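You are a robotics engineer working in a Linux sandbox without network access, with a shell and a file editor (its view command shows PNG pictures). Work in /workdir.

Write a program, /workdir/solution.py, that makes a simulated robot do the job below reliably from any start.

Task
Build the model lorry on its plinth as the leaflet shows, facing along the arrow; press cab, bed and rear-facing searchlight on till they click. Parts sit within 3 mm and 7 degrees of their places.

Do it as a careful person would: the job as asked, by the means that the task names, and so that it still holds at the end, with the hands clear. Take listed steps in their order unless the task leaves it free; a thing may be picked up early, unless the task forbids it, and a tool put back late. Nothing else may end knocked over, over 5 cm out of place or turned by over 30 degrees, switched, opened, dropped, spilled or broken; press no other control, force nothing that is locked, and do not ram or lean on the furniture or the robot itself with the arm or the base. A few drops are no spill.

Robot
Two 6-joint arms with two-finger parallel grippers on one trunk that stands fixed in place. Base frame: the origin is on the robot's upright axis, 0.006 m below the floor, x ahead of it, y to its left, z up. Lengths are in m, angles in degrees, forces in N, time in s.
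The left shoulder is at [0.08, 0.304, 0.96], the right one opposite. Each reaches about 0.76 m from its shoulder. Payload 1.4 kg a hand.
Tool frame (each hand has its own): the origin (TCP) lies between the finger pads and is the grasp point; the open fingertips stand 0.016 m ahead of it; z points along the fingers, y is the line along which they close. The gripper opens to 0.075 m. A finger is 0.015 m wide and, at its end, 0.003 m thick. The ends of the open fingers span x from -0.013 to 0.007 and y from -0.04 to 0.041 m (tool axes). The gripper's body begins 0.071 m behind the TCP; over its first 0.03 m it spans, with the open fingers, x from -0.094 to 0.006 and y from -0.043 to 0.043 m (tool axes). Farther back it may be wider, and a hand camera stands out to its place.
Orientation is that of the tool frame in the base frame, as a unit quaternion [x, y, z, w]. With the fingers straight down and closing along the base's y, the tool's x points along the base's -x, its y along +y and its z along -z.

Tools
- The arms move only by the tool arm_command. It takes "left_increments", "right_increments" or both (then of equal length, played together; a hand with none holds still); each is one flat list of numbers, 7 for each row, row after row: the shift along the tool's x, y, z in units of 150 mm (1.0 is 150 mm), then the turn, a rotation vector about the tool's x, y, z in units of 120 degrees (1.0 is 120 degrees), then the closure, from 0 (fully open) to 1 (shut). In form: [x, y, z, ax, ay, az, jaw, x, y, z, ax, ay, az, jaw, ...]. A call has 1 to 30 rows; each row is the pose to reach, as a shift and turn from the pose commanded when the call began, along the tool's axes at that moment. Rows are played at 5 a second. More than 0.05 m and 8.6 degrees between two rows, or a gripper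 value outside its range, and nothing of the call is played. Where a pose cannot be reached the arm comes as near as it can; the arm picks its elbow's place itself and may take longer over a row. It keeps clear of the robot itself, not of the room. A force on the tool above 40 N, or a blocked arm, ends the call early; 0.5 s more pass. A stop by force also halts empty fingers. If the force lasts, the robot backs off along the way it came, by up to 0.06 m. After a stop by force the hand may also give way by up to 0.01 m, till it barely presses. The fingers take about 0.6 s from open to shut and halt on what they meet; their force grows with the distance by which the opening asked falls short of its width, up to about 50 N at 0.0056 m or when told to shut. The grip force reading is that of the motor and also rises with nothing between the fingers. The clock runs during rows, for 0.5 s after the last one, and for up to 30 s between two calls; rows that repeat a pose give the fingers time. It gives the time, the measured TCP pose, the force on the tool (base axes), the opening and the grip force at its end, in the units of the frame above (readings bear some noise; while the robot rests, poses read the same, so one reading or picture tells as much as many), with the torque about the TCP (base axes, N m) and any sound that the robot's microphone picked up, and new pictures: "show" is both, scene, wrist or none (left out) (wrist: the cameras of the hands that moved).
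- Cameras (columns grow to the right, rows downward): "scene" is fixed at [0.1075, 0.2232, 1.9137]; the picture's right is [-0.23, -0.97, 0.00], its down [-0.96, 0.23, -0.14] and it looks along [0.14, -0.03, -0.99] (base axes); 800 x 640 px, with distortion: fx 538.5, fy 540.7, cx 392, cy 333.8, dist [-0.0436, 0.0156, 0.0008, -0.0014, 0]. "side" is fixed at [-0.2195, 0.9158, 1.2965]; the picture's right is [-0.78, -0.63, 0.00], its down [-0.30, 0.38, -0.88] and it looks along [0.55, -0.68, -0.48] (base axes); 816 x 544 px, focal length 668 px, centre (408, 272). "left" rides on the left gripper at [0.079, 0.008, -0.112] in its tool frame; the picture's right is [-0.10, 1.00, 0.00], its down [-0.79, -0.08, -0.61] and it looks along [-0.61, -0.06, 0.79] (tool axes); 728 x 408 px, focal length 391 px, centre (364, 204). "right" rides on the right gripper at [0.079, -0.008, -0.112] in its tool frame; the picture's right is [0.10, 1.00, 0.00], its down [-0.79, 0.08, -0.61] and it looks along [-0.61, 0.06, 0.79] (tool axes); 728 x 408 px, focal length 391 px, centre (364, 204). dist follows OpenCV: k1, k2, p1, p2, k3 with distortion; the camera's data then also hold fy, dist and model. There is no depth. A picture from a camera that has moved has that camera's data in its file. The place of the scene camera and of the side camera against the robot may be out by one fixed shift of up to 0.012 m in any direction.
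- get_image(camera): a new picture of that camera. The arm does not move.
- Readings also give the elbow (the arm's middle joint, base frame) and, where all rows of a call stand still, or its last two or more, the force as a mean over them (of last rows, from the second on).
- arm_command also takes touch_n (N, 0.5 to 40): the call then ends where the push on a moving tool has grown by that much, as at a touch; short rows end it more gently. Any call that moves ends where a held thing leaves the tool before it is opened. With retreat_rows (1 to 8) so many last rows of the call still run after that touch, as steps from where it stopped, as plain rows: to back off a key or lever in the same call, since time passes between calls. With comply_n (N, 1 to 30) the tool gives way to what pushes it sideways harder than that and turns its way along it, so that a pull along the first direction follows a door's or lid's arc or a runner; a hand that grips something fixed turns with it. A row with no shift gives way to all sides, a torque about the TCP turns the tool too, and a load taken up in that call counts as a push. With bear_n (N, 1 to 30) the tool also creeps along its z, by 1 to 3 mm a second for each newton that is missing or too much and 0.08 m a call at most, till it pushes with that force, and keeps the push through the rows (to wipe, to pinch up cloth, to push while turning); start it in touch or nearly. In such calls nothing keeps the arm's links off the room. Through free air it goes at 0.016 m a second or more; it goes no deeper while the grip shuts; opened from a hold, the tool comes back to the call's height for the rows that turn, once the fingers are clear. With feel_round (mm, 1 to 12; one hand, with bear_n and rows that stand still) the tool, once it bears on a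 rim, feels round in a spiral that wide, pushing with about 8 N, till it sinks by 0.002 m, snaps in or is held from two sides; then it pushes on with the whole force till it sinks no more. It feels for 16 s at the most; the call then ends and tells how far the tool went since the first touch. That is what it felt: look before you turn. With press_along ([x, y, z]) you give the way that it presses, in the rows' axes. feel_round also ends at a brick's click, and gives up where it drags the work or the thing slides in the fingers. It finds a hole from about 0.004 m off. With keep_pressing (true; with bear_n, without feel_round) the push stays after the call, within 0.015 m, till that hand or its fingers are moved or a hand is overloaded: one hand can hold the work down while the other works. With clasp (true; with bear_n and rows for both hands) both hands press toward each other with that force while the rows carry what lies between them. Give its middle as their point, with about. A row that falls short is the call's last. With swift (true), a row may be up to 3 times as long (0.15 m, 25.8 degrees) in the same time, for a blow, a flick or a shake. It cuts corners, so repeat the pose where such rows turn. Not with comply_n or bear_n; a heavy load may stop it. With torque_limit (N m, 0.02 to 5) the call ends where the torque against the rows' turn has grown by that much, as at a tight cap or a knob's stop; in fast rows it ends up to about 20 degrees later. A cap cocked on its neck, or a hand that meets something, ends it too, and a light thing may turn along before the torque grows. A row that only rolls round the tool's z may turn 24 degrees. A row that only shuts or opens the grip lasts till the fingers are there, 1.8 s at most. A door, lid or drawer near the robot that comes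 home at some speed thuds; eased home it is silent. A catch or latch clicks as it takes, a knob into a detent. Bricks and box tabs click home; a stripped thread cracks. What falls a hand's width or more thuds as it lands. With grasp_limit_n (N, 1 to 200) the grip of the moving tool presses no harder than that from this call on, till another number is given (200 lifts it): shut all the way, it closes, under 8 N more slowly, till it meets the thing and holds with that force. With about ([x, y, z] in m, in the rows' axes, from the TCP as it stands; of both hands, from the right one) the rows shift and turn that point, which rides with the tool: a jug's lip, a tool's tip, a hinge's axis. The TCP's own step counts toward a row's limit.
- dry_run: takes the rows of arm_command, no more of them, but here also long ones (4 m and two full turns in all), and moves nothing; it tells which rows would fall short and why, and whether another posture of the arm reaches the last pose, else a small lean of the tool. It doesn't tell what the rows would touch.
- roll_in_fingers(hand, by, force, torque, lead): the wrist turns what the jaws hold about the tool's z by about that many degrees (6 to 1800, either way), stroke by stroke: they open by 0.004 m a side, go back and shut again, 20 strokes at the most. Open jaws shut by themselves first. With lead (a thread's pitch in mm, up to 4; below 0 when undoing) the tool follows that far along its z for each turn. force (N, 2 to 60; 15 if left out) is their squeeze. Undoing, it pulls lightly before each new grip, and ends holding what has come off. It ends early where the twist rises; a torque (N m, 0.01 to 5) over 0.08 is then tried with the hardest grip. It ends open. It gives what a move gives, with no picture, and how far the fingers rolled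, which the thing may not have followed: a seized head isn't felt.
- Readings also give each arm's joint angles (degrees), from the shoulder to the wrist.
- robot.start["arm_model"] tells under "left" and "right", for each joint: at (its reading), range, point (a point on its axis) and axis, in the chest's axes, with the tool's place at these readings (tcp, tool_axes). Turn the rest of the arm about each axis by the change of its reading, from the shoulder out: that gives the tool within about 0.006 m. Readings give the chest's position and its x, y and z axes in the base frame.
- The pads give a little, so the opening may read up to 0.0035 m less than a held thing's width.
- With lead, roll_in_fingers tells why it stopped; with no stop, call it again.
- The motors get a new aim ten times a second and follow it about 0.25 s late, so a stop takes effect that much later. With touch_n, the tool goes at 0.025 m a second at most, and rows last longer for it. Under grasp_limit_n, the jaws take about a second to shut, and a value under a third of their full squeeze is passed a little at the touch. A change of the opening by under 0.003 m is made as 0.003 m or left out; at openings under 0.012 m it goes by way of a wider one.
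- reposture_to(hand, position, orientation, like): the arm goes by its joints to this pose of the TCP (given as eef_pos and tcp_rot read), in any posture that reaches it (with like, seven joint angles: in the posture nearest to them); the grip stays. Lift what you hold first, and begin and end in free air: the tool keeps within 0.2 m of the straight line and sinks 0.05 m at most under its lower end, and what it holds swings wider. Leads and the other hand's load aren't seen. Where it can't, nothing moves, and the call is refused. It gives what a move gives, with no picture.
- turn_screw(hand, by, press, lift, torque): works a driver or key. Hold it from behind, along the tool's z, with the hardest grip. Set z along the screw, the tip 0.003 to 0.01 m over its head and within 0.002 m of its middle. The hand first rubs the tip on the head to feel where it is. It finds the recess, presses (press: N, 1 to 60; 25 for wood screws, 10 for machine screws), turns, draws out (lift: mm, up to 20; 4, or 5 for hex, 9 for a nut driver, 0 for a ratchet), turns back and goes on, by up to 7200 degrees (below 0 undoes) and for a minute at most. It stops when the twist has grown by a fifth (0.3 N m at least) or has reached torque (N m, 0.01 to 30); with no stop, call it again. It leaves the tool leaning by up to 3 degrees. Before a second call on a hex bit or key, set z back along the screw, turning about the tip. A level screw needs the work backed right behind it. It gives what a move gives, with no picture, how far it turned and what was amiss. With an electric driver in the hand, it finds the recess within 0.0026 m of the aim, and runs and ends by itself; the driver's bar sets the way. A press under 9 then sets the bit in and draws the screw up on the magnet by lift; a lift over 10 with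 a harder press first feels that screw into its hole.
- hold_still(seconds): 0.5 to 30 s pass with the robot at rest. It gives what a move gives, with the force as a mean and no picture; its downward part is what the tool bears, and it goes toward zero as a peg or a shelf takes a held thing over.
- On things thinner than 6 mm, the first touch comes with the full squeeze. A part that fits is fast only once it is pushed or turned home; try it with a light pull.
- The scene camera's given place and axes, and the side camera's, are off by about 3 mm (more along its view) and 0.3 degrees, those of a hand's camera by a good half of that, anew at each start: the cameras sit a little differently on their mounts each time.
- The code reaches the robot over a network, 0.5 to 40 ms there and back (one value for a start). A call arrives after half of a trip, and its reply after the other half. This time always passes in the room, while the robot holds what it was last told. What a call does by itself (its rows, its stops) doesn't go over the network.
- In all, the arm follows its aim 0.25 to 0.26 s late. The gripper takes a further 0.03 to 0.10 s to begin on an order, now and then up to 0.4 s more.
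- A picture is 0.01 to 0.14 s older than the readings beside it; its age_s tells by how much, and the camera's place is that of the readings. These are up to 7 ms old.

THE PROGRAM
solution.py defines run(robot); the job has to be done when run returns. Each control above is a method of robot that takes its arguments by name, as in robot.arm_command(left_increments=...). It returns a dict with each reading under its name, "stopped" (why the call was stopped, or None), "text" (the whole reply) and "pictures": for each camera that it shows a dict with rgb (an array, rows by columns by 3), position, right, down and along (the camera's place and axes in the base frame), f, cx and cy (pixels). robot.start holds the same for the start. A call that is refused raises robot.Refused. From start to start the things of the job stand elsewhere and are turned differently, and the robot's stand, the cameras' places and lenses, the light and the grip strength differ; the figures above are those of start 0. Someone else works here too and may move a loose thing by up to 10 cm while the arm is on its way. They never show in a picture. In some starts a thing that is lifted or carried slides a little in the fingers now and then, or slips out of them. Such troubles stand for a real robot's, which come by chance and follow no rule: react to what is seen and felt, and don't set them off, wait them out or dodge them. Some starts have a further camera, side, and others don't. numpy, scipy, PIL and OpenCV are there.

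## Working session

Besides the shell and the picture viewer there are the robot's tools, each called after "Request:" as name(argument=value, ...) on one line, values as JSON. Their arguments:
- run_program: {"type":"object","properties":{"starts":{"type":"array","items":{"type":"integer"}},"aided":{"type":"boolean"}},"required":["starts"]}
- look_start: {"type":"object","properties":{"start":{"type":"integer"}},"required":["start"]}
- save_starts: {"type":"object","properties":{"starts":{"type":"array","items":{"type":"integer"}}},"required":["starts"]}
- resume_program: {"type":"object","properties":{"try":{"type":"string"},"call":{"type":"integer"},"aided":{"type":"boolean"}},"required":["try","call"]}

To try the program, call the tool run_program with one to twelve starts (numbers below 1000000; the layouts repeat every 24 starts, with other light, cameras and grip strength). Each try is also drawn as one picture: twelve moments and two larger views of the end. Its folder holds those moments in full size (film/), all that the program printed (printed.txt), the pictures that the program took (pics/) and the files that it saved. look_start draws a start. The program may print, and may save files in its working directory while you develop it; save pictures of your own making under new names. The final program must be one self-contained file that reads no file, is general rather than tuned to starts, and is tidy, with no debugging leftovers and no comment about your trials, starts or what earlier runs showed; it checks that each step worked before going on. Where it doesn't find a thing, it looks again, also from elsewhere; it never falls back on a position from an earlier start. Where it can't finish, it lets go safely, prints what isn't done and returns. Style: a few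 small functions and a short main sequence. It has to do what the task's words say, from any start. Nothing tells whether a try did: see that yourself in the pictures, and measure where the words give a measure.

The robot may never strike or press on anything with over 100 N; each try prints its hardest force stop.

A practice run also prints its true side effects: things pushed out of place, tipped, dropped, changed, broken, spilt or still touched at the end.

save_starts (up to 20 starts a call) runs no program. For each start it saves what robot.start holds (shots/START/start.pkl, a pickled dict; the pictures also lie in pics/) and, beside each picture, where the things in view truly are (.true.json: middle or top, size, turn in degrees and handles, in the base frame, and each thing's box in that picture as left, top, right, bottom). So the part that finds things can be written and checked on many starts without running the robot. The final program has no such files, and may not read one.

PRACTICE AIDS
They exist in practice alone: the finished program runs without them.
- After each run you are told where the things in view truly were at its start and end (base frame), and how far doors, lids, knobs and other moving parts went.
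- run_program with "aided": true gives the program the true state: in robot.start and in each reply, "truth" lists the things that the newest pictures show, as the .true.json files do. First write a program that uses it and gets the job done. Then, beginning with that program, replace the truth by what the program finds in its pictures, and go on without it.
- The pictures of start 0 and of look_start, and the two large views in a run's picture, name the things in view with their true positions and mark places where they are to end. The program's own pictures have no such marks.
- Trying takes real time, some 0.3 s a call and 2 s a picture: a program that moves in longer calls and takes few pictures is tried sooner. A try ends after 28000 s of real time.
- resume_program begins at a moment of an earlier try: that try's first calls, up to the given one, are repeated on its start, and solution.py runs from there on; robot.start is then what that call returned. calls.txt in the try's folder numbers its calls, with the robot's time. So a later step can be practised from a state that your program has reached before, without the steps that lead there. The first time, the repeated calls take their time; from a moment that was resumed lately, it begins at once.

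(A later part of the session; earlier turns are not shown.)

```bash
cd /workdir && cat src/h_look.py src/z_main.py; cat src/f_bench.py
```

```text
# ---------------------------------------------------------------- moving about and looking

def travel(bench, arm, joints, margin=18):
    """Moves to a posture by a clear way, gently with a load, and with a detour where the robot keeps farther from itself."""
    if np.abs(joints - arm.joints).max() < 0.01:
        return None
    for first_attempt in (0, 6, 12, 18):
        with contextlib.suppress(Barred):
            return arm.follow(paced(route(bench, arm, joints, margin, first_attempt), 0.025 if bench.on(arm) else 0.08))
    raise Trouble(f"the {arm.side} arm would not get there")


def carry_low(bench, arm, goal):
    """Keeps a load level and close to the table, by the least bent way that is clear, if there is one."""
    shares, way = np.linspace(0, 1, 40), between(arm.T, goal)
    line, arch = np.array([nudged(arm.T, way * share) for share in shares]), np.sin(np.pi * shares)
    for x, y in sorted(itertools.product(range(-300, 301, 30), repeat=2), key=norm):
        joints = joints_for(arm.base, np.array([shift(x * a, y * a, 20 * a) for a in arch]) @ line)
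        if arm.room(joints)[3:-3].min() > 0 and np.abs(np.diff(joints, axis=0)).max() < 0.5:
            room = clearance(bench, arm, joints, arm.gap, enough=12)
            if (room >= np.minimum(room[[0, -1]].min() - 1.5 + 12 * arch, 12)).all():
                trace("LOW", x, y)
                with contextlib.suppress(Barred):
                    arm.follow(paced(joints, 0.025))
                return


def park(bench, arm, margin=25):
    joints = np.radians([105 * arm.outward, -15, 115, 72, 0, 0])
    if np.abs(joints - arm.joints).max() > 0.1:
        travel(bench, arm, joints, margin)


def overview(bench, margin=25):
    for arm in bench.arms:
        park(bench, arm, margin)
    return bench.snap()


def discover(bench):
    """Finds the things from overhead; what the parked arms hide near the trunk shows in a picture from before."""
    (left, right), tools, early = bench.arms, [arm.T for arm in bench.arms], bench.snap()
    picture = overview(bench, 50)
    for thing in bench.things:
        if not thing.parent:
            score = bench.find(picture, thing, [thing.rest], 0.15)
            with left.imagined_at(tools[0], left.gap), right.imagined_at(tools[1], right.gap):
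                bench.find(early, thing, [thing.rest], max(score + 0.1, 0.25), (180, 0), (140, 800))


def survey(bench):
    """Checks from overhead that the loose things in view are still in their places, and finds those that are not."""
    picture = overview(bench)
    for thing in bench.things[3:]:
        if not thing.parent:
            bench.find(picture, thing, thing.kind.rests if thing.astray else [thing.rest], 0.15)
    for thing in bench.things[3:]:
        if bench.on_table(thing):
            search = Search(picture, *bench.group(thing))
            score = search.climb(thing.T, lying(4, 3), 60)[1]
            if score < 0.1 and search.at(search.sight(thing.corners))[2].mean() > 0.3:
                trace("gone", thing.name, score)
                thing.astray |= bench.find(picture, thing, [thing.rest], 0.16 + max(score, 0)) > 0


def look_at(bench, points, distance, margin=20, without=()):
    """Takes a picture of the points with the nearer hand's camera; returns that arm and the picture."""
    arm = min(bench.arms, key=lambda arm: norm(arm.base - points.mean(0)))
    park(bench, arm.partner)
    arm.open_to(WIDEST)
    unlike = [joints_for(arm.base, T) for T in arm.mishaps]
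    postures = viewpoints(bench, arm, points, distance, lambda ahead: 6 * np.abs(ahead[:, 2] + 0.8), margin, without, unlike)
    if not len(postures):
        raise Hidden("no hand gets a view")
    travel(bench, arm, postures[0], margin)
    return arm, bench.snap(arm)


def hunt(bench, thing):
    """Looks for a lost thing with the hands' cameras, from where it was last known outward."""
    spots = np.array([*itertools.product(range(280, 800, 190), range(-570, 600, 190), [1]), *((130, y, 1) for y in both(570))])
    spots = sorted(spots[(bench.ground @ spots.T).max(0) < 240, :2], key=lambda spot: norm(spot - thing.lost_at))
    for rank, spot in enumerate([thing.lost_at, *spots]):
        with contextlib.suppress(Trouble):
            _, picture = look_at(bench, np.array([[*spot, bench.table.T[2, 3]]]), 300, 75)
            if bench.find(picture, thing, thing.kind.rests + thing.kind.tilts * (rank < 3), 0.28, spot, 130):
                return
    raise Trouble(f"the {thing.name} is not to be found")


def recognise(bench, picture, thing):
    """Whether a thing shows at its place or, pushed or fallen over, near it."""
    if not bench.on_table(thing) and not thing.astray:
        return bench.see(picture, thing)
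    before, centre = thing.T, thing.centre
    if thing.astray:
        searches = (thing.kind.rests, 0.17, 70), (thing.kind.tilts, 0.17, 50)
    else:
        searches = ([thing.rest], 0.3, 30), (thing.kind.rests, 0.17, 70), ([thing.rest], 0.13, 30)
    for rests, least, reach in searches:
        if bench.find(picture, thing, rests, least, centre, reach):
            unmoved = max(apart(before, thing.like(before))) < 13
            if bench.see(picture, thing, {thing: FALL_DOUBT if thing.astray else PLACE_DOUBT}, 0.3 if unmoved else 0.42):
                return True
    return False


def see_boards(bench, picture):
    """Measures the boards in the block, which stand, lean or after a mishap may lie flat; returns those that show."""
    boards = bench.on(bench.block)
    for board_ in boards:
        board_.attach(bench.block, bench.block.T @ bench.slots[board_], SLOT_PLAY)
        (members, others), cov = bench.group(board_), bench.belief.relative(board_, picture.frame)[1]
        lean = max((0, -11, 11), key=lambda lean: Fit(picture, members, board_.T @ rocked(lean), cov, others).score)
        board_.local = board_.local @ rocked(lean)
        board_.astray |= any(arm.mishaps for arm in bench.arms)
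    standing = {board_: Search(picture, *bench.group(board_)).polish(board_.T)[1] for board_ in boards if board_.astray}
    for board_ in sorted(standing, key=standing.get):
        fallen = bench.find(picture, board_, board_.kind.rests[:1], max(standing[board_] + 0.08, 0.28), board_.centre, 24)
        if fallen and not bench.on_table(board_):
            board_.attach(bench.block, board_.T, spread(2, 3))
    return [board_ for board_ in boards if bench.see(picture, board_)]


def inspect(bench, thing):
    """Measures a thing with a hand's camera, and returns that arm."""
    target = bench.block if thing.parent is bench.block else thing
    if not target.parent:
        hunt(bench, target)
    for _ in range(2):
        points, shown = apply(target.T, skin_of(target.kind)[::4]), []
        with contextlib.suppress(Hidden):
            arm, picture = look_at(bench, points, 190 + target.shape.hull.radius / 2, without=[target])
            shown += [target] if recognise(bench, picture, target) else []
            shown += see_boards(bench, picture) if bench.block in shown else []
            if thing in shown:
                return arm
            arm.mishaps.append(arm.T)
    missing = thing if shown else target
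    missing.missed_at.append(points.mean(0))
    if missing is target or len(missing.missed_at) > 1:
        missing.lose()
    raise Trouble(f"the {missing.name} is not where it was")


def blur(bench, picture, things, pivot):
    """How uncertain a picture would leave the poses of things against one another, as a step about the pivot."""
    cov = 0
    for thing in things:
        members, others = bench.group(thing)
        edges = Edges(picture, members, thing.T, others, 250)
        J = edges.motion @ lever(thing.T[:3, 3] - pivot)
        cov += np.linalg.inv((J.T * edges.worth ** 2) @ J + np.linalg.inv(spread(1.5, 0.5)))
    return cov


def post_watcher(bench, arm, tool, things, pivot):
    """Brings the other hand's camera to where it adds most to the arm's own view from a tool pose; returns who looks."""
    other = arm.partner
    with arm.imagined_at(tool, arm.gap):
        own = arm.lens.taken_from(arm.camera.T)
        known, ray = np.linalg.inv(blur(bench, own, things, pivot)), (pivot - own.eye) / norm(pivot - own.eye)
        postures = viewpoints(bench, other, apply(things[0].T, skin_of(things[0].kind)[::3]), 175 + things[0].shape.hull.radius / 2,
                              lambda ahead: 4 * np.abs(ahead[:, 2] + 0.55) + 3 * np.abs(ahead @ ray), 30, things[:1])[:20]
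        views = [other.lens.taken_from(T @ other.camera.local) for T in link_poses(other.base, postures)[-1]]
        left = [np.linalg.inv(known + np.linalg.inv(blur(bench, view, things, pivot))).diagonal() @ (1, 1, 0.3, 0, 0, 900) * (1 + 0.05 * rank)
                for rank, view in enumerate(views)]
    for posture in postures[np.argsort(left)]:
        if clearance(bench, other, posture[None], WIDEST)[0] > 22:
            other.open_to(WIDEST)
            travel(bench, other, posture, 22)
            return [arm, other]
    return [arm]


def calibrate(bench, arm):
    """Learns the arm's errors by looking at the plinth in postures that differ from one another."""
    base, used = bench["plinth"], []
    for distance in (330, 280, 240, 240, 240, 280, 280, 280):
        margin = 55 if len(used) < 2 else 30
        postures = viewpoints(bench, arm, apply(base.T, skin_of(base.kind)[::20] * (1, 1, 0)), distance,
                              lambda ahead: 3 * np.abs(ahead[:, 2] + 0.8), margin, unlike=used)
        if len(postures):
            travel(bench, arm, postures[0], margin)
            if bench.see(bench.snap(arm), base, {arm: 2 * ARM_DOUBT}, 0.65):
                used.append(arm.joints)
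        if len(used) == 5:
            break
    trace("calibrated", arm.side, np.degrees(arm.errors[:6]), arm.errors[12:] * DEG, bench.table.T[2, 3], base.T[:3, 3])


def get_ready(bench):
    """Finds the things, and learns the errors of both arms."""
    discover(bench)
    if not bench["plinth"].parent:
        raise Trouble("the plinth is not to be found")
    corners = np.concatenate([thing.corners for thing in bench.on(bench.table)])
    bench.ground = ConvexHull(corners[:, :2]).equations
    for arm in bench.arms:
        calibrate(bench, arm)
        park(bench, arm)
    return True


def run(robot):
    bench = Bench(robot)
    if persist(bench, get_ready, tries=3):
        seats = leaflet_steps(bench)
        clear_plinth(bench, seats)
        build(bench, seats)
        undone = [seat.name for seat in seats if not seat.done]
    else:
        undone = ["the whole lorry"]
    clear_hands(bench)
    print("Not done: " + ", ".join(undone) if undone else "The lorry is built.")
# ---------------------------------------------------------------- the bench

MODEL_ERROR = spread(0.12, 0.08)
ARM_DOUBT = spread(4, 0.7)
PLACE_DOUBT = spread((4, 4, 2), (2, 2, 5))
FALL_DOUBT = spread(8, 8)
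SLOT_PLAY = spread((2, 0.4, 0.3), (2, 0.3, 0.7))


class Bench:
    """The robot and the things on its table."""

    def __init__(self, robot):
        self.robot, self.belief = robot, Belief()
        self.arms = left, right = [Arm(self.belief, robot, side) for side in ("left", "right")]
        left.partner, right.partner = right, left
        self.overhead = Frame(self.belief, None, Picture(robot.start["pictures"]["scene"]).T, spread(7, 0.3))
        self.table = Frame(self.belief, None, shift(0, 0, 740), spread((0, 0, 12), 0))
        kinds = [plinth(), LEAFLET, bottle(), chassis(), bed(), block(), cab(), spare(), *[axle()] * 3, bonnet(),
                 radiator(), searchlight(), SIDE_BOARD, SIDE_BOARD, TAIL_BOARD]
        self.things = [Thing(self.belief, kind) for kind in kinds]
        self.ground, self.in_doubt = None, False
        self.block, self.slots = self["slotted block"], dict(zip(self.things[-3:], SLOTS))
        for board_, slot in self.slots.items():
            board_.attach(self.block, self.block.T @ slot, SLOT_PLAY)

    def all(self, name):
        return [thing for thing in self.things if thing.name == name]

    def __getitem__(self, name):
        return self.all(name)[0]

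    def on(self, frame):
        return [thing for thing in self.things if thing.parent is frame]

    def on_table(self, thing):
        return thing.parent is self.table and thing.corners[:, 2].min() < self.table.T[2, 3] + 6

    def bodies(self, without=()):
        things = [(thing.shape, thing.T) for thing in self.things if thing.parent and thing not in without]
        return things + [(STAND, SAME)] + [body for arm in self.arms if arm not in without for body in arm.bodies()]

    def snap(self, arm=None):
        name = arm.side if arm else "scene"
        data = self.robot.get_image(camera=name)["pictures"][name]
        trace("snap", self, name)
        return Picture(data, arm.camera if arm else self.overhead)

    def group(self, thing, with_boards=True):
        """The shapes to look for, which include what rides on the chassis or in the block, and all other bodies."""
        riders = self.on(thing) if thing.name == "chassis" or (with_boards and thing is self.block) else []
        return [(thing.shape, SAME)] + [(t.shape, t.local) for t in riders], self.bodies([thing] + riders)

    def see(self, picture, thing, doubts=None, least=0.42):
        """Measures a thing near where it is expected, or as far off as the doubts in some frames allow.

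        Returns whether it is there, or None where too little of it would show.
        """
        (members, others), doubts = self.group(thing, False), doubts or {thing: PLACE_DOUBT}
        H, cov = self.belief.relative(thing, picture.frame)
        fit = Fit(picture, members, thing.T, cov + 4 * MODEL_ERROR, others)
        step = between(thing.T, fit.T)
        surprised = step @ fit.prior @ step > 18
        if fit.count >= 60 and (surprised or fit.score < 0.75):
            wide = cov + sum(H[:, frame.slot] @ doubt @ H[:, frame.slot].T for frame, doubt in doubts.items())
            other = Fit(picture, members, thing.T, wide + 4 * MODEL_ERROR, others)
            if other.score > max(fit.score + (-0.02 if surprised else 0.04 + 10 / fit.count), least + 15 / fit.count):
                fit, cov = other, wide
                for frame, doubt in doubts.items():
                    frame.loosen(doubt)
                trace("doubted")
        trace("see", picture, thing, fit, (members, others))
        if fit.count >= 30 and fit.score >= least:
            ray = 0.004 * np.r_[thing.centre - picture.eye, 0, 0, 0]
            noise = MODEL_ERROR + np.outer(ray, ray) + 0.003 * np.diag(cov.diagonal())
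            self.belief.absorb(H, fit.info, np.linalg.solve(fit.cov, between(thing.T, fit.T)), noise)
            return True
        return False if fit.count >= 60 else None

    def tops(self, spots, thing):
        """Spots of the table, raised to where a thing that falls there would land."""
        sky = spots.mean(0) + 20000 * Z
        reach = norm(spots - sky, axis=1)
        depth = cast(self.bodies([thing, *self.on(thing), *self.arms]), sky, (spots - sky) / reach[:, None])[0]
        return spots + np.maximum(reach - depth, 0)[:, None] * Z

    def find(self, picture, thing, rests, least, around=(500, 0), reach=(440, 800)):
        """Searches the table, or the part of it around a point, for a thing that lies in one of these ways; returns its score, or 0."""
        search = (LeafletSearch if thing.kind is LEAFLET else Search)(picture, *self.group(thing))
        x, y = (np.arange(*both(half, middle), search.step) for half, middle in zip(np.ones(2) * reach, around))
        grid = np.stack(np.meshgrid(x, y, [self.table.T[2, 3]]), -1)
        spots = grid.reshape(-1, 3)
        spots = np.r_[spots, self.tops(spots, thing)] if thing.astray else spots
        possible = np.ones(len(spots), bool)
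        if picture.frame is self.overhead and self.ground is not None:
            possible = (self.ground[:, :2] @ spots[:, :2].T + self.ground[:, 2:]).max(0) < 110
            for spot in thing.missed_at[-2:]:
                possible &= norm((spots - spot)[:, :2], axis=1) > 30
        _, explained, visible = search.at(search.sight(spots + apply(rests[0], thing.shape.hull.centre)).reshape(3, len(grid), -1))
        spots = np.unique(spots[possible & (visible & (explained < 0.85)).ravel() | (thing.kind is LEAFLET)], axis=0)
        guesses = []
        for rest in rests if len(spots) else ():
            rough = [search.climb(T, lying(search.step, 9), 100) for T in search.sweep(rest, spots, 12)]
            guesses += [search.polish(T) for T, _ in sorted(rough, key=lambda guess: -guess[1])[:5 if rest is thing.rest else 2]]
        taken = [other.T for other in self.all(thing.name) if other.parent and other is not thing]
        guesses = [(T, score) for T, score in guesses if all(norm((T - other)[:2, 3]) > 15 for other in taken)]
        T, score = max(guesses, key=lambda guess: guess[1], default=(SAME, 0))
        trace("find", picture, thing, T, score, guesses)
        if thing is self.block and self.ground is not None and apart(T, thing.T)[1] > 90:
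            unturned, rival = search.polish(T @ turn(Z, 180))
            T = unturned if rival > score - 0.04 else T
        if score < least:
            return 0
        leans = thing.astray and search.polish(T, FALL_DOUBT)[1] > 1.1 * score
        thing.attach(self.table, T, lying(200, 20))
        H, _ = self.belief.relative(thing, picture.frame)
        self.belief.absorb(H, np.linalg.inv(spread((2, 2, 300), (30, 30, 3))), np.zeros(6), MODEL_ERROR)
        thing.loosen(leans * FALL_DOUBT)
        return score
```

```bash
cd /workdir && cat src/g_plan.py
```

```text
# ---------------------------------------------------------------- planning

FINGER_SKINS = [(Shape(f.solids[:2]).skin(6), Shape(f.solids[2:]).skin(16)) for f in FINGERS]
HAND_SKINS = [Shape([solid]).skin(spacing) for solid, spacing in zip(HAND.solids, (15, 20, 12, 7))]
LIMB_SKINS = {k: shape.skin(40) for k, shape in LIMBS.items()}
LIMB_SKINS[1] = LIMB_SKINS[1][LIMB_SKINS[1][:, 2] > 150]
GAZES = np.array([turn(Z, yaw) @ turn(Y, 90 + down) @ turn(Z, roll) for yaw, down, roll
                  in itertools.product(range(0, 360, 15), range(15, 86, 10), (0, 120, 150, 180, 210, 240))])


def hand_pieces(tools, gaps, caution=1):
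    """The hand as (points, poses, padding) pieces."""
    pieces = [(points, tools, 4 * caution) for points in HAND_SKINS]
    for (tip, root), s in zip(FINGER_SKINS, (1, -1)):
        poses = tools.copy()
        poses[:, :3, 3] += s * np.reshape(gaps, (-1, 1)) / 2 * tools[:, :3, 1]
        pieces += [(tip, poses, 0), (root, poses, 2 * caution)]
    return pieces


def least_gaps(pieces, obstacles, floor, enough):
    """For each pose, how near the pieces come to the obstacles and the floor, up to `enough`."""
    least = np.full(len(pieces[0][1]), float(enough))
    obstacles = [(shape, inv(T)) for shape, T in obstacles]
    for points, poses, padding in pieces:
        middle = (points.min(0) + points.max(0)) / 2
        middles, radius = poses[:, :3] @ np.r_[middle, 1], norm(points - middle, axis=1).max() + padding
        least = np.minimum(least, (poses[:, 2, :3] @ points.T).min(1) + poses[:, 2, 3] - floor - padding)
        for shape, back in obstacles:
            near = shape.hull.box_distance(apply(back, middles)) - radius < np.where(least > -8, least, -np.inf)
            if near.any():
                local = back @ poses[near]
                there = points @ local[:, :3, :3].transpose(0, 2, 1) + local[:, None, :3, 3]
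                least[near] = np.minimum(least[near], shape.distance(there, least[near, None] + padding).min(1) - padding)
    return least


def clearance(bench, arm, joints, gaps, without=(), enough=30):
    """How far the arm, with what it holds, stays from everything else in each posture."""
    links = link_poses(arm.base, joints)
    held = [each for thing in bench.on(arm) if thing not in without for each in (thing, *bench.on(thing))]
    pieces = hand_pieces(links[-1], gaps, arm.caution) + [(points, links[k], 10) for k, points in LIMB_SKINS.items()]
    pieces += [(skin_of(thing.kind), links[-1] @ inv(arm.T) @ thing.T, 0) for thing in held]
    room = least_gaps(pieces, bench.bodies([arm, *held, *without]), bench.table.T[2, 3], enough)
    near = (links[-1][:, 0, 3] < 340) & (room > 0)
    if near.any():
        as_read = link_poses(arm.base, joints[near] - arm.misreading(joints[near], -1, 1)[0])[-1]
        pieces = hand_pieces(as_read, np.broadcast_to(gaps, near.shape)[near])
        room[near] = np.minimum(room[near], least_gaps(pieces, [(TRUNK, SAME)], -np.inf, enough + 8) - 8)
    return room


def roomy_opening(bench, arm, tool, least):
    """The opening, from `least` upward, that leaves the fingers most room at a tool pose, as long as each step gains."""
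    gaps = np.minimum(least + np.arange(0, 21, 4), WIDEST)
    tools = np.array([tool] * len(gaps))
    fingers = least_gaps(hand_pieces(tools, gaps)[len(HAND_SKINS):], bench.bodies(bench.arms), -np.inf, 14)
    room = clearance(bench, arm, joints_for(arm.base, tools), gaps, enough=5)
    return gaps[np.cumprod((np.diff(fingers) > 0.8) & (room[1:] > room[0] - 0.3)).sum()]


@functools.cache
def skin_of(kind):
    return kind.shape.skin(10)


@functools.cache
def grips_of(kind):
    """The grips in which the hand touches the part with its pads alone."""
    tools, widths = np.array([g.tool for g in kind.grips]), np.array([g.width for g in kind.grips])
    bodies = [(kind.shape, SAME)] + [(SIDE_BOARD.shape, slot) for slot in SLOTS if kind.name == "slotted block"]
    room = np.min([least_gaps(hand_pieces(tools, widths + more), bodies, -np.inf, 3) for more in (6, 13)], 0)
    return [Grip(g.tool, g.width, g.cost + 3 - r) for g, r in zip(kind.grips, room) if r > 0.9]


def strain(arm, tools):
    """A cost that grows toward the ends of the joints' ranges and is infinite beyond."""
    room = arm.room(joints_for(arm.base, tools)) - arm.caution * np.array([3, 4, 14, 2, 3, 4])
    return np.where(room > 0, (6, 6, 24, 6, 6, 6) / (np.abs(room) + (2, 2, 5, 2, 2, 2)), np.inf).sum(-1)


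def grip_strain(arm, tools):
    """The strain of working at these poses, with room to lift and to draw back.

    Costs are added for leaning, for past mishaps, and for one finger above the other far out, where the height is unsure.
    """
    cost = (np.degrees(np.arccos(np.clip(-tools[..., 2, 2], -1, 1))) / 30) ** 2
    cost[cost > 8] = np.inf
    some = np.isfinite(cost)
    cost[some] += np.max([strain(arm, T) for T in (tools[some], shift(0, 0, 25) @ tools[some], tools[some] @ shift(0, 0, -25))], 0)
    cost += (tools[..., 2, 1] * norm(tools[..., :2, 3] - arm.base[:2], axis=-1) / 200) ** 2
    for T in arm.mishaps:
        cost[some] += 5 * np.exp(-(((tools[some] - T) * (2.5, 2.5, 2.5, 0.015)) ** 2).sum((1, 2)))
    return cost


def grip_costs(bench, thing, places, holds):
    """For each (arm, grip), the least cost of holding the thing at one of these places, and which place that is."""
    costs = np.full((len(holds), len(places)), np.inf)
    for arm in bench.arms:
        rows = np.array([k for k, hold in enumerate(holds) if hold[0] is arm], int)
        if len(rows):
            tools = places @ np.array([holds[k][1].tool for k in rows])[:, None]
            cost = grip_strain(arm, tools)
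            some = np.isfinite(cost) & (cost <= cost.min(1, keepdims=True) + 4)
            shut, opened = np.array([(holds[k][1].width, holds[k][1].opening) for k in rows])[np.nonzero(some)[0]].T
            room = np.min([clearance(bench, arm, joints_for(arm.base, tools[some] @ shift(0, 0, -back)), gaps, [thing, *bench.arms], 15)
                           for back, gaps in ((0, shut), (0, opened), (25, opened))], 0)
            cost[some] += np.where(room > 0.9, 8 / np.maximum(room, 0.9), np.inf)
            costs[rows] = np.where(some, cost, np.inf) + [[holds[k][1].cost] for k in rows]
    return costs.min(1), places[costs.argmin(1)]


def free_places(bench, thing):
    """Poses in which the thing could stand on bare table for a while, and a cost for the unsteady or cramped ones."""
    random, rests = np.random.default_rng(0), []
    for rest in thing.kind.rests:
        extent = np.ptp(apply(rest, thing.shape.hull.points), axis=0)
        if extent[2] < 4 * extent[:2].min() and (rest is thing.kind.rests[0] or rest is thing.rest or np.abs(rest[2, :3]).max() > 0.9999):
            rests.append((rest, 0.3 * (extent[2] / extent[:2].min()) ** 2))
    turned = np.array([turn(Z, yaw) @ rest for yaw in range(0, 360, 5) for rest, _ in rests])
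    places, costs = np.resize(turned, (20000, 4, 4)), np.resize([cost for _, cost in rests], 20000)
    places[:, :3, 3] += random.uniform((200, -600, 0), (680, 600, 0), (len(places), 3)) + bench.table.T[2, 3] * Z
    inside = random.permutation(np.nonzero((bench.ground @ places[:, [0, 1, 3], 3].T).max(0) < -20)[0])
    places, costs = places[inside], costs[inside]
    points = np.concatenate([apply(local, shape.skin(25)) for shape, local in bench.group(thing)[0]])
    room = least_gaps([(points, places, 0)], bench.bodies([thing, *bench.on(thing), *bench.arms]), -np.inf, 60)
    free = np.nonzero(room > 16)[0][:max(300, 250000 // len(thing.kind.twins) // len(grips_of(thing.kind)))]
    corners = (places[free] @ np.c_[points, np.ones(len(points))].T)[:, [0, 1, 3]]
    overhang = np.maximum((bench.ground @ corners).max((1, 2)), 0)
    return places[free], costs[free] + 30 / room[free] + (overhang / 15) ** 2 + norm(places[free, :3, 3] - thing.centre, axis=1) / 400


def rough_costs(bench, thing, places):
    """Like grip_costs for every place and hold, but with the table as the only obstacle."""
    grips = grips_of(thing.kind)
    costs = np.full((len(places), len(bench.arms), len(grips)), np.inf)
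    _, examples, rest = np.unique(places[:, 2].round(3), axis=0, return_index=True, return_inverse=True)
    for twin in thing.kind.twins:
        tools = twin @ np.array([grip.tool for grip in grips])
        pieces = hand_pieces((places[examples, None] @ tools).reshape(-1, 4, 4), [grip.opening for grip in grips] * len(examples))
        room = least_gaps(pieces, [], bench.table.T[2, 3], 15).reshape(len(examples), -1)[rest.ravel()]
        p, g = np.nonzero(room > 0.9)
        for k, arm in enumerate(bench.arms):
            costs[p, k, g] = np.minimum(costs[p, k, g], grip_strain(arm, places[p] @ tools[g]) + 8 / room[p, g])
    return (costs + [grip.cost + 0.3 for grip in grips]).reshape(len(places), costs.shape[1] * len(grips))


class Move:
    """An arm takes a thing that lies at `start` in a grip and brings it to `end`; `offer` is a move that holds it out at `start`."""

    def __init__(self, hold, start, end, final, offer=None):
        (self.arm, self.grip), self.start, self.end, self.final, self.offer = hold, start, end, final, offer


def holds_of(bench, thing):
    return list(itertools.product(bench.arms, grips_of(thing.kind)))


def easiest_costs(bench, thing, choices):
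    """Like grip_costs for every hold, over (place, extra cost) choices."""
    holds = holds_of(bench, thing)
    costs, places = map(np.array, zip(*[grip_costs(bench, thing, place @ thing.kind.twins, holds) for place, _ in choices]))
    costs += [extra + np.zeros(len(holds)) for _, extra in choices]
    return costs.min(0), places[costs.argmin(0), np.arange(len(holds))]


def pick_costs(bench, thing):
    """The costs of the holds where the thing is now; a board in its slot, and at a pinch anything, rocks to suit the fingers."""
    choices = [(thing.T, 0)]
    if thing.parent is bench.block and thing.local[2, 2] > 0.9:
        choices += [(thing.T @ rocked(rock), abs(rock) / 2) for rock in np.arange(-12, 13, 4) - np.degrees(rotvec(thing.local)[0])]
    elif bench.arms[0].caution < 1:
        closing = np.array([(thing.T @ grip.tool)[:3, 1] for _, grip in holds_of(bench, thing)])
        for pivot, rock in itertools.product((shift(*thing.centre) @ turn(Z, yaw) for yaw in range(0, 360, 36)), (9, 18)):
            choices.append((pivot @ turn(X, rock) @ inv(pivot) @ thing.T, np.where(np.abs(closing @ pivot[:3, 0]) < 0.33, rock, np.inf)))
    return easiest_costs(bench, thing, choices)


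def seat_costs(bench, seat):
    return easiest_costs(bench, seat.part, [(seat.T @ slant, 1.5 * apart(slant, SAME)[1]) for slant in seat.slants])


def plan(bench, seat, regrip_cost=4):
    """The first move on the easiest way to the seat, which may set its part down to change grip or hand."""
    thing, twins, holds = seat.part, seat.part.kind.twins, holds_of(bench, seat.part)
    (first, starts), (last, ends) = pick_costs(bench, thing), seat_costs(bench, seat)
    direct = (first + last).argmin()
    bound = first[direct] + last[direct]
    if bound > first.min() + last.min() + regrip_cost + 4:
        places, stay = free_places(bench, thing)
        costs = rough_costs(bench, thing, places)
        checked = {}
        while len(places) and len(checked) < 150:
            total, stops = cheapest_chain(first, costs, stay + regrip_cost, last)
            if total >= bound:
                break
            if all(stop in checked for stop in stops):
                trace("plan", thing, total, [(holds[k], places[p]) for p, k in stops])
                return Move(holds[stops[0][1]], starts[stops[0][1]], checked[stops[0]], False)
            for p, k in set(stops) - set(checked):
                (costs[p, k],), (checked[p, k],) = grip_costs(bench, thing, places[p] @ twins, [holds[k]])
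    if np.isfinite(bound):
        trace("plan", thing, bound, [(holds[direct], ends[direct])])
        return Move(holds[direct], starts[direct], ends[direct], True)
    for _, g, t, given, taken in sorted(handovers(bench, thing, first, last), key=lambda option: option[0])[:60]:
        if can_meet(bench, thing, holds[g], given, holds[t], taken):
            trace("plan", thing, _, [(holds[g], given @ inv(holds[g][1].tool)), (holds[t], taken @ inv(holds[t][1].tool)), (holds[t], ends[t])])
            offer = Move(holds[g], starts[g], given @ inv(holds[g][1].tool), False)
            return Move(holds[t], taken @ inv(holds[t][1].tool), ends[t], True, offer)
    raise dead_end(bench, f"no way to bring the {thing.name} to its place")


def dead_end(bench, message):
    """The trouble to raise where no plan is found; the next one may use narrower margins."""
    for arm in bench.arms:
        arm.caution *= 0.6
    return Trouble(message)


def handovers(bench, thing, first, last):
    """Ways to pass a thing from hand to hand: their cost, the numbers of the two holds, and the two tool poses."""
    holds, twins = holds_of(bench, thing), thing.kind.twins[::len(thing.kind.twins) // 8 + 1]
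    tools, openings = np.array([grip.tool for _, grip in holds]), np.array([grip.opening for _, grip in holds])
    air = np.concatenate([shift(x, y, 190 + bench.table.T[2, 3]) @ GAZES for x in (330, 420) for y in (-90, 0, 90)])
    for giver in bench.arms:
        own, effort = np.array([arm is giver for arm, _ in holds]), grip_strain(giver, air)
        easy, takers = np.argsort(effort)[:1200], np.repeat(np.nonzero(~own & np.isfinite(last))[0], len(twins))
        for g in sorted(np.nonzero(own & np.isfinite(first))[0], key=first.item)[:16] if len(takers) else ():
            takes, hand = inv(tools[g]) @ np.resize(twins, (len(takers), 4, 4)) @ tools[takers], hand_bodies(SAME, holds[g][1].width + 4)
            room = np.min([least_gaps(hand_pieces(takes, openings[takers] - less), hand, -np.inf, 15) for less in (0, 13)], 0)
            costs = first[g] + last[takers] + np.where(room > 3, 60 / np.maximum(room, 3), np.inf)
            for t in np.argsort(costs)[:min(np.isfinite(costs).sum(), 6)]:
                total = costs[t] + effort[easy] + grip_strain(giver.partner, air[easy] @ takes[t])
                if np.isfinite(total.min()):
                    yield total.min(), g, takers[t], air[easy][total.argmin()], air[easy][total.argmin()] @ takes[t]


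def can_meet(bench, thing, giving, given, taking, taken):
    """Whether two holds have room at these tool poses, with both arms in place."""
    (giver, grip), (taker, other_grip) = giving, taking
    with giver.imagined_at(given, grip.width):
        return (clearance(bench, giver, joints_for(giver.base, given[None]), grip.width, [thing, taker])[0] > 25
                and clearance(bench, taker, joints_for(taker.base, taken[None]), other_grip.opening, [thing])[0] > 2)


def plan_shift(bench, thing, seats):
    """The move to bare table from where the thing, or what it carries, will best go to these seats."""
    holds, (first, starts), (places, stay) = holds_of(bench, thing), pick_costs(bench, thing), free_places(bench, thing)
    if not np.isfinite(first).any():
        raise dead_end(bench, f"no hand gets at the {thing.name}")
    guess = stay + (first + rough_costs(bench, thing, places)).min(1)
    for seat in seats:
        guess += seat.effort(rough_costs(bench, seat.part, places @ inv(thing.T) @ seat.part.T), seat.outlook(bench)[1])
    best = np.inf, None
    for rank, p in enumerate(np.argsort(guess)[:min(np.isfinite(guess).sum(), 150)]):
        if best[0] < guess[p] + rank / 5:
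            break
        costs, ends = grip_costs(bench, thing, places[p] @ thing.kind.twins, holds)
        k = (first + costs).argmin()
        with supposing({thing: (bench.table, inv(bench.table.T) @ places[p])}):
            total = first[k] + costs[k] + stay[p] + sum(seat.effort(*seat.outlook(bench)) for seat in seats)
        if total < best[0]:
            best = total, Move(holds[k], starts[k], ends[k], False)
    trace("SHIFT", thing.name, best[0], rank if np.isfinite(guess).any() else None)
    if not best[1]:
        raise dead_end(bench, f"no better place for the {thing.name}")
    return best[1]


def plan_press(bench, part):
    """The move that only grips a part where it is, such that the arm can press down hard on it."""
    holds = holds_of(bench, part)
    costs = grip_costs(bench, part, part.T[None], holds)[0] - [arm.strength(part.T @ grip.tool) for arm, grip in holds]
    if not np.isfinite(costs).any():
        raise dead_end(bench, f"no hand gets at the {part.name}")
    return Move(holds[costs.argmin()], part.T, part.T, True)


def cheapest_chain(first, costs, stay, last):
    """The cheapest way by one to three places, and the (place, hold) pairs at which it sets down and takes up."""
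    best, holding, steps = (np.inf, []), first, []
    for _ in range(3):
        arriving = holding + costs
        leaving = (arriving.min(1) + stay)[:, None] + costs
        holding = leaving.min(0)
        steps.append((arriving.argmin(1), leaving.argmin(0)))
        hold, stops = (holding + last).argmin(), []
        for arrived_with, left_from in steps[::-1]:
            place = left_from[hold]
            stops = [(place, arrived_with[place]), (place, hold)] + stops
            hold = arrived_with[place]
        best = min(best, ((holding + last).min(), stops))
    return best


def paced(corners, step):
    """Joint angles from corner to corner, in steps that move the tool about as far as that turn of the shoulder."""
    return np.concatenate([np.linspace(a, b, int(np.abs((b - a) * (1, 1, 1, 0.7, 0.6, 0.45)).max() / step) + 2)[1:]
                           for a, b in itertools.pairwise(corners) if (a != b).any()])


def route(bench, arm, goal, margin, first_attempt):
    """The corners of a clear way to the goal; near its ends it may be as tight as they are."""
    start = arm.joints
    tight = np.minimum(clearance(bench, arm, np.array([start, goal]), arm.gap), margin) - 1.5
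    random, best = np.random.default_rng(first_attempt), (-np.inf, None)
    for attempt in range(first_attempt, 70):
        rise = min(attempt, 4) * 40 if attempt < 5 else random.uniform(20, 200)
        vias = []
        for end, other in ((start, goal), (goal, start)):
            aside = random.normal(size=3) * (attempt >= 5) * min(4 * attempt, 70)
            via = joints_for(arm.base, shift(*aside[:2], rise) @ link_poses(arm.base, end)[-1])
            via += (other - end) * random.uniform(0, 0.6, 6) * (random.random(6) < 0.3 * (attempt >= 12))
            vias.append(np.clip(via, LIMITS[0] + (0.1, 0.1, 0.3, 0.1, 0.1, 0.1), LIMITS[1] - 0.07) if attempt else end)
        path = paced([start, *vias, goal], 0.04)
        places = link_poses(arm.base, np.r_[[start], path])[-1][:, :3, 3]
        wanted = np.min([t + 0.15 * norm(places[1:] - end, axis=1) for t, end in zip(tight, places[[0, -1]])], 0)
        slack = (clearance(bench, arm, path, arm.gap, enough=margin) - np.minimum(wanted, margin)).min()
        best = max(best, (slack, [start, *vias, goal]), key=lambda pair: pair[0])
        if best[0] >= -0.005 * margin * attempt:
            return best[1]
    raise Trouble(f"no clear way for the {arm.side} arm")


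def way_out(bench, arm, tool, ways):
    """The nearest pose on one of the straight ways from the tool pose at which the arm has room to travel."""
    best, lengths = (-np.inf, tool), np.arange(0, 80, 5)
    for rank, way in enumerate(ways):
        tools = np.array([shift(*way * length) @ tool for length in lengths])
        joints = joints_for(arm.base, tools)
        room = clearance(bench, arm, joints, arm.gap, enough=14)
        in_reach = (arm.room(joints) > (0, 0, 8, 0, 0, 0)).all(1)
        fine = np.cumprod((in_reach & (room > min(room[0], 3) - 1)) | ((lengths <= 15) & (rank == 0)))
        worth = np.where(fine, room - 0.02 * np.abs(lengths - 25) - rank, -np.inf)
        best = max(best, (worth.max(), tools[worth.argmax()]), key=lambda pair: pair[0])
    return best[1]


def viewpoints(bench, arm, points, distance, prefer, margin=20, without=(), unlike=()):
    """Postures, best first, from which the hand's camera sees the points; `prefer` gives a cost for each direction of view."""
    target, mount = points.mean(0), arm.camera.local
    tools = np.concatenate([shift(*target) @ GAZES @ shift(0, 0, -distance * k) @ turn(Y, 25) @ shift(*-mount[:3, 3]) for k in (1, 1.25, 1.5, 1.75)])
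    cost = np.concatenate([prefer(GAZES[:, :3, 2]) + k for k in (0, 1.5, 3, 4.5)]) + strain(arm, tools)
    joints, order = joints_for(arm.base, tools), np.zeros(0, int)
    cost += 0.4 * np.abs(joints - arm.joints).max(1) + tools[:, 2, 2] + sum(12 * np.exp(-norm(joints - other, axis=1)) for other in unlike)
    for some in np.array_split(np.argsort(cost)[:np.isfinite(cost).sum()], 10):
        if len(order) < 40 and len(some):
            order = np.r_[order, some[clearance(bench, arm, joints[some], arm.gap, enough=margin) >= margin]][:40]
    others = bench.bodies([arm, *without])
    for k in order:
        eye = (tools[k] @ mount)[:3, 3]
        reach = norm(points - eye, axis=1)
        cost[k] += 6 * np.mean(cast(others, eye, (points - eye) / reach[:, None])[0] < reach - 3)
    return joints[order[np.argsort(cost[order])]]
```

```bash
cd /workdir && ls runs; cat sm.py lg.py; cat tracer.py; du -sh /workdir
```

```text
051_start4008
051_start5001
052_start5001
053_start5001
054_start5001
055_start5011
055_start5012
055_start5013
055_start5014
055_start5015
055_start5016
055_start5017
055_start5018
055_start5019
055_start5020
055_start5021
055_start5022
056_start5017
057_start5017
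import sys,re,glob
for f in sorted(glob.glob(f'/workdir/runs/{int(sys.argv[1]):03d}_start*/log.txt'),key=lambda f:int(f.split('start')[1].split('/')[0])):
    o=[];n=0
    for l in open(f):
        w=l.split()
        if ' LOWERED' in l: n=int(re.search(r' (\d) \[',l)[1])
        elif ' PLACED' in l: o.append('%s%s%s'%(w[3][:3],w[0],'(%d)'%n if n else '')); n=0
        elif 'heard:' in l: o.append({'snap':'+'}.get(w[-1],w[-1].upper()+w[0]))
        elif 'TROUBLE' in l: o.append('T'+w[0])
        elif 'END' in l: o.append('END %s %ss cpu%s'%(w[0],w[1],w[-1]))
    print(f.split('start')[1].split('/')[0]+':',' '.join(o).replace('+ ','+'))
import sys,re
# lg.py run from to [all]
run=sys.argv[1]; a=int(sys.argv[2]) if len(sys.argv)>2 else 0; b=int(sys.argv[3]) if len(sys.argv)>3 else 99999; full=len(sys.argv)>4
r,s=run.split('_'); n=0
for l in open(f'/workdir/runs/{int(r):03d}_start{s}/log.txt'):
    m=re.match(r' *(\d+) +(\d+) (.*)',l)
    if not m: 
        if b==99999 and (not l.startswith(' ') or 'File' in l): print(l.rstrip()[:160])
        continue
    if not a<=int(m[1])<=b: continue
    t=re.sub(r'\s+',' ',m[3]).replace('[ ','[').replace(' ]',']').replace('. ',' ').replace('.]',']').strip()
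    if t.startswith('settle') and not full: n+=1; continue
    if t.startswith('see') and not full:
        v=re.search(r'([01]\.\d\d) \d+ \[(.*)\]',t); x=[abs(float(k)) for k in v[2].split()]
        if float(v[1])>=.5 and max(x)<3: continue
    if t.startswith('find') and not full and float(re.search(r'(-?\d\.\d\d)|$',t)[1] or 0)>.35: continue
    if 'bottle' in t or t.startswith('!! stops so'): continue
    print(m[1],('(s%d) '%(n-1) if n>1 else '')+t[:200]); n=0
import pickle,os,time,traceback
np.set_printoptions(precision=1,suppress=True,linewidth=200)
class _D: log=None; n=0; b=None; t0=time.time(); calls=0; sim=0; moves=[]
DEG=np.array([1,1,1,57.3,57.3,57.3])
def _w(*a): print('%4d %4d'%(_D.calls,time.time()-_D.t0),*a,file=_D.log,flush=True)
def _ov(p,bodies,others,label):
    pts,n,c=outline(p,list(bodies),list(others),most=400); uv=p.project(pts); H,W=p.rgb.shape[:2]
    if not len(uv): return
    x0,y0=np.maximum(uv.min(0)-25,0).astype(int); x1,y1=np.minimum(uv.max(0)+25,[W,H]).astype(int); s=min(400/(x1-x0),300/(y1-y0))
    im=cv2.resize(np.clip(np.maximum(p.rgb[y0:y1,x0:x1,::-1],0)**.8*215,0,255).astype(np.uint8),None,fx=s,fy=s,interpolation=cv2.INTER_CUBIC)
    for u,v in (uv-[x0,y0]+.5)*s-.5: cv2.circle(im,(int(round(u*8)),int(round(v*8))),3,(0,0,255),-1,cv2.LINE_AA,3)
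    im=im[::-1,::-1].copy(); cv2.putText(im,label,(2,14),0,.5,(255,0,0),2); _D.n+=1; cv2.imwrite('ov/%04d_%03d.jpg'%(_D.calls,_D.n),im)
def state(b):
    F=b.belief.frames
    return dict(cov=b.belief.cov,frames=[(F.index(f.parent) if f.parent else None,f.local) for f in F],ground=b.ground,
      arms=[{k:v for k,v in a.__dict__.items() if isinstance(v,(np.ndarray,float,int,list))} for a in b.arms])
def trace(k,*a):
    if k=='see':
        p,t,f,o=a; _w('  see',getattr(p.frame.parent,'side','scene')[0],t.name,'%.2f'%f.score,int(f.count),between(t.T,f.T)*DEG); _ov(p,[(s,f.T@L) for s,L in o[0]],o[1],'%d %s %.2f'%(_D.calls,t.name,f.score))
    elif k=='find':
        p,t,T,s,g=a; _w('  find',getattr(p.frame.parent,'side','scene')[0],t.name,' '.join('%.2f'%x for x in sorted([x[1] for x in g])[::-1][:3]),T[:3,3],T[2,:3]); _ov(p,[(t.shape,T)],[],'%d F %s %.2f'%(_D.calls,t.name,s))
    elif k=='snap': _D.b=a[0]; pickle.dump((a[1],state(a[0])),open('ov/%04d.pkl'%_D.calls,'wb'))
    elif k=='plan': _w('PLAN',a[0].name,'%.1f'%a[1],[(h[0].side[0],h[1].width,round(np.degrees(np.arccos(np.clip(-(T@h[1].tool)[2,2],-1,1))))) for h,T in a[2]])
    elif k=='note': r=a[0]; _D.moves.append((_D.calls,r.side,r.read,r.aim,np.r_[a[1][r.side+'_wrist_force'],a[1][r.side+'_torque']],r.bias,r.friction,r.gap))
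    elif k=='TROUBLE' and not isinstance(a[0],Trouble): _w('TROUBLE EXC',traceback.format_exc())
    elif k=='settle': _w('    settle',a[0])
    elif k=='data': _D.moves.append(a)
    else: _w(k,*[round(float(x),2) if isinstance(x,(float,np.floating)) else x for x in a])
class _R:
    def __init__(s,r): s.r=r; s.start=r.start; s.Refused=r.Refused
    def __getattr__(s,n):
        def f(**k):
            if n=='dry_run':
                r=s.r.dry_run(**k)
                if 'every row' not in r['text']: _w('  !! dry',r['text'][:200])
                return r
            if _D.calls>=2200: raise RuntimeError('call cap')
            _D.calls+=1; r=getattr(s.r,n)(**k); _D.last=r
            if n!='get_image':
                x=[l for l in r['text'].split('\n') if not l.startswith(('time','left_','right_','chest')) and 'joints allow' not in l and 'stops so far' not in l]
                if x: _w('  !!',' / '.join(x)[:300])
            return r
        return f
_run=run
def run(robot):
    os.makedirs('ov',exist_ok=True); _D.log=open('log.txt','w')
    try: _run(_R(robot))
    except Exception: _w(traceback.format_exc()); print(traceback.format_exc().split('\n')[-2])
    _w('END cpu',round(time.process_time())); pickle.dump(_D.moves,open('data.pkl','wb'))
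3.0G	/workdir
```

```bash
cd /workdir && python3 sm.py 55; grep -n "searchlight" runs/055_start5017/log.txt | grep -v "see \|find " | head -20
```

```text
5011: axl84 axl137 axl191 cha255 bon310 rad375 +cab444 T465 +bed530 spa578 sid650 sid708 tai760 sea820 +sea844 END 865 1567s cpu92
5012: axl112 axl155 axl200 T281 T362 T449 T501 T503 T505 T507 T509 T511 T513 T515 T517 T519 END 528 1915s cpu669
5013: axl87 axl133 axl185 cha245 bon307 rad362 +cab458 +bed524 spa582 sid652 sid703 tai750 +sea800 END 822 1497s cpu89
5014: axl85 axl129 axl180 cha265 bon320 rad406 +cab467 +bed527 spa596 sid671 sid733 tai784 +sea878 END 894 1553s cpu97
5015: axl94 axl141 axl192 cha241 bon284 rad342 +cab404 +bed468 spa518 sid583 sid646 tai700 +sea764 END 783 1422s cpu85
5016: axl99 axl138 axl187 cha239 bon316 rad357 +cab408 +bed472 spa524 sid613 sid664 tai712 +sea763 END 818 1660s cpu170
5017: axl99 axl166 axl213 cha264 bon314 rad386 +cab477 +bed550 spa599 sid669 sid723 tai774 sea833 T851 T934 T952 T964 T984 T996 T1010 T1021 T1031 T1042 POP1051 END 1054 2269s cpu271
5018: axl91 axl142 axl190 cha248 bon295 rad383 +cab472 +bed535 spa598 sid663 sid721 tai766 +sea822 END 847 1504s cpu94
5019: axl90 axl140 axl188 cha278 bon328 rad424 +cab508 +bed568 spa625 sid727 sid741 T741 sid756 sid806 sid863 tai917 +sea981 END 1041 1956s cpu243
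5020: axl96 axl145 axl192 T217 cha307 bon357 rad418 +cab504 +bed557 spa608 sid672 sid723 tai770 +sea819 END 830 1554s cpu95
5021: axl102 axl159 axl212 T236 T258 cha321 bon377 rad433 +cab503 T524 +bed581 spa629 sid702 sid762 tai812 +sea867 END 877 1512s cpu106
5022: axl87 axl131 axl184 cha234 bon286 rad375 +cab441 +bed520 spa575 T587 sid679 sid734 tai780 +sea883 END 941 1791s cpu195
767: 786 1405 PLAN searchlight 9.4 [('r', 42, 45)]
803: 817 1493 LOWERED searchlight 0 [ 0.6  0.1  3.8  0.  -0.3 -0.1]
819: 833 1519 PLACED searchlight [[True, True], [True, True]] lorry [1.8 1.5 0.8] [ 0.1  0.1  0.1  0.   0.  -0.1]
836: 851 1551 TROUBLE the searchlight does not click and has to come off again
866: 888 1667 LOWERED searchlight 0 [ 1.3  8.3 58.6  2.4  6.6  0.9]
895: 915 1743 LOWERED searchlight 1 [ 2.3  6.5 58.2  2.2  6.3  0.5]
```

```bash
cd /workdir && grep -h -A1 -B3 "UNCLICKED" runs/05[15]*/log.txt | grep -v " see " | cut -c1-170 | head -40; cat src/d_frames.py
```

```text
 953 1383 HELD searchlight 0.3 0.29 [-2.7 -0.  -0.7  2.3 -0.5 -0.3]
 953 1383 UNCLICKED [ 0.2  0.8  7.6 -0.8 -1.6  0.7]
--
 976 1446 HELD searchlight 0.3 0.29 [-5.8  1.2 -1.1  0.8  0.3 -0.5]
 976 1446 UNCLICKED [ 1.   0.5  7.7 -0.4 -0.9  1.4]
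--
1019 1581 HELD searchlight 0.3 0.28 [-4.4  0.4 -1.   1.5  2.4  0.7]
1019 1581 UNCLICKED [ 1.   0.7  8.3 -0.4 -1.7  1.6]
--
1057 1706 HELD searchlight 0.31 0.29 [ 2.9 -1.1 -0.2  1.   0.3  1. ]
1057 1706 UNCLICKED [ 0.9  0.   8.7 -0.3 -1.9  0.2]
1057 1706 TROUBLE the searchlight does not go in
--
 814 1505 HELD searchlight 0.26 0.25 [ 0.   0.4 -0.6 -0.4 -1.2  0. ]
 814 1505 UNCLICKED [-0.5  0.1  3.3  0.1 -1.  -0.1]
--
 827 1513 UNCLICKED [ 0.5  0.3  0.2  0.1 -0.3 -0.1]
# ---------------------------------------------------------------- what is known, and how well

class Belief:
    """One Kalman filter over the poses of all things, the cameras' mounts and the arms' errors."""

    def __init__(self):
        self.cov, self.frames = np.zeros((0, 0)), []

    def add(self, cov):
        self.cov = block_diag(self.cov, cov)
        return slice(len(self.cov) - len(cov), len(self.cov))

    def fade(self, slot, kept, cov):
        self.cov[slot] *= kept
        self.cov[:, slot] *= kept
        self.cov[slot, slot] += cov

    def relative(self, frame, other):
        """How the errors move a frame as seen from another, and the covariance of that step."""
        H = frame.motion(frame.T[:3, 3]) - other.motion(frame.T[:3, 3])
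        return H, H @ self.cov @ H.T

    def absorb(self, H, info, pull, noise):
        gain = self.cov @ H.T @ np.linalg.inv(np.eye(len(H)) + info @ (H @ self.cov @ H.T + noise))
        self.cov -= gain @ info @ H @ self.cov
        self.cov = (self.cov + self.cov.T) / 2
        for frame in self.frames:
            frame.correct(gain @ pull)


class Frame:
    """An uncertain pose that rides on a parent frame."""

    def __init__(self, belief, parent, local, cov):
        self.belief, self.parent, self.local, self.slot = belief, parent, local, belief.add(cov)
        belief.frames.append(self)

    @property
    def carrier(self):
        return self.parent.T if self.parent else SAME

    @property
    def T(self):
        return self.carrier @ self.local

    def motion(self, pivot):
        H = self.parent.motion(pivot) if self.parent else np.zeros((6, len(self.belief.cov)))
        H[:, self.slot] += lever(pivot - self.T[:3, 3]) @ np.kron(np.eye(2), self.carrier[:3, :3])
        return H

    def correct(self, errors):
        self.local = nudged(self.local, errors[self.slot])

    def loosen(self, cov):
        self.belief.fade(self.slot, 1, cov)

    def attach(self, parent, T, cov):
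        self.parent, self.local = parent, inv(parent.T) @ T
        self.belief.fade(self.slot, 0, cov)


@contextlib.contextmanager
def supposing(places):
    """For the while, frames have these (parent, local pose) pairs."""
    kept = {frame: (frame.parent, frame.local) for frame in places}
    try:
        for frame, place in places.items():
            frame.parent, frame.local = place
        yield
    finally:
        for frame, place in kept.items():
            frame.parent, frame.local = place


class Thing(Frame):
    """A thing of some kind; it has no parent while its place is unknown."""

    def __init__(self, belief, kind):
        super().__init__(belief, None, kind.rests[0], np.zeros((6, 6)))
        self.kind, self.shape, self.name = kind, kind.shape, kind.name
        self.home, self.missed_at, self.astray, self.lost_at = None, [], False, np.array([450, 0])

    def lose(self):
        self.lost_at = self.lost_at if self.astray else self.centre[:2]
        self.local, self.parent, self.astray = self.T, None, True

    @property
    def centre(self):
        return apply(self.T, self.shape.hull.centre)

    @property
    def corners(self):
        return apply(self.T, self.shape.hull.points)

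    def like(self, T):
        """Of the poses that look the same as its own, the one that is turned most like T."""
        poses = self.T @ self.kind.twins
        return poses[np.einsum("nij,ij->n", poses[:, :3, :3], T[:3, :3]).argmax()]

    @property
    def rest(self):
        """The way of lying that is nearest to its pose."""
        return max(self.kind.rests, key=lambda rest: ((self.T @ self.kind.twins)[:, 2, :3] @ rest[2, :3]).max())
```

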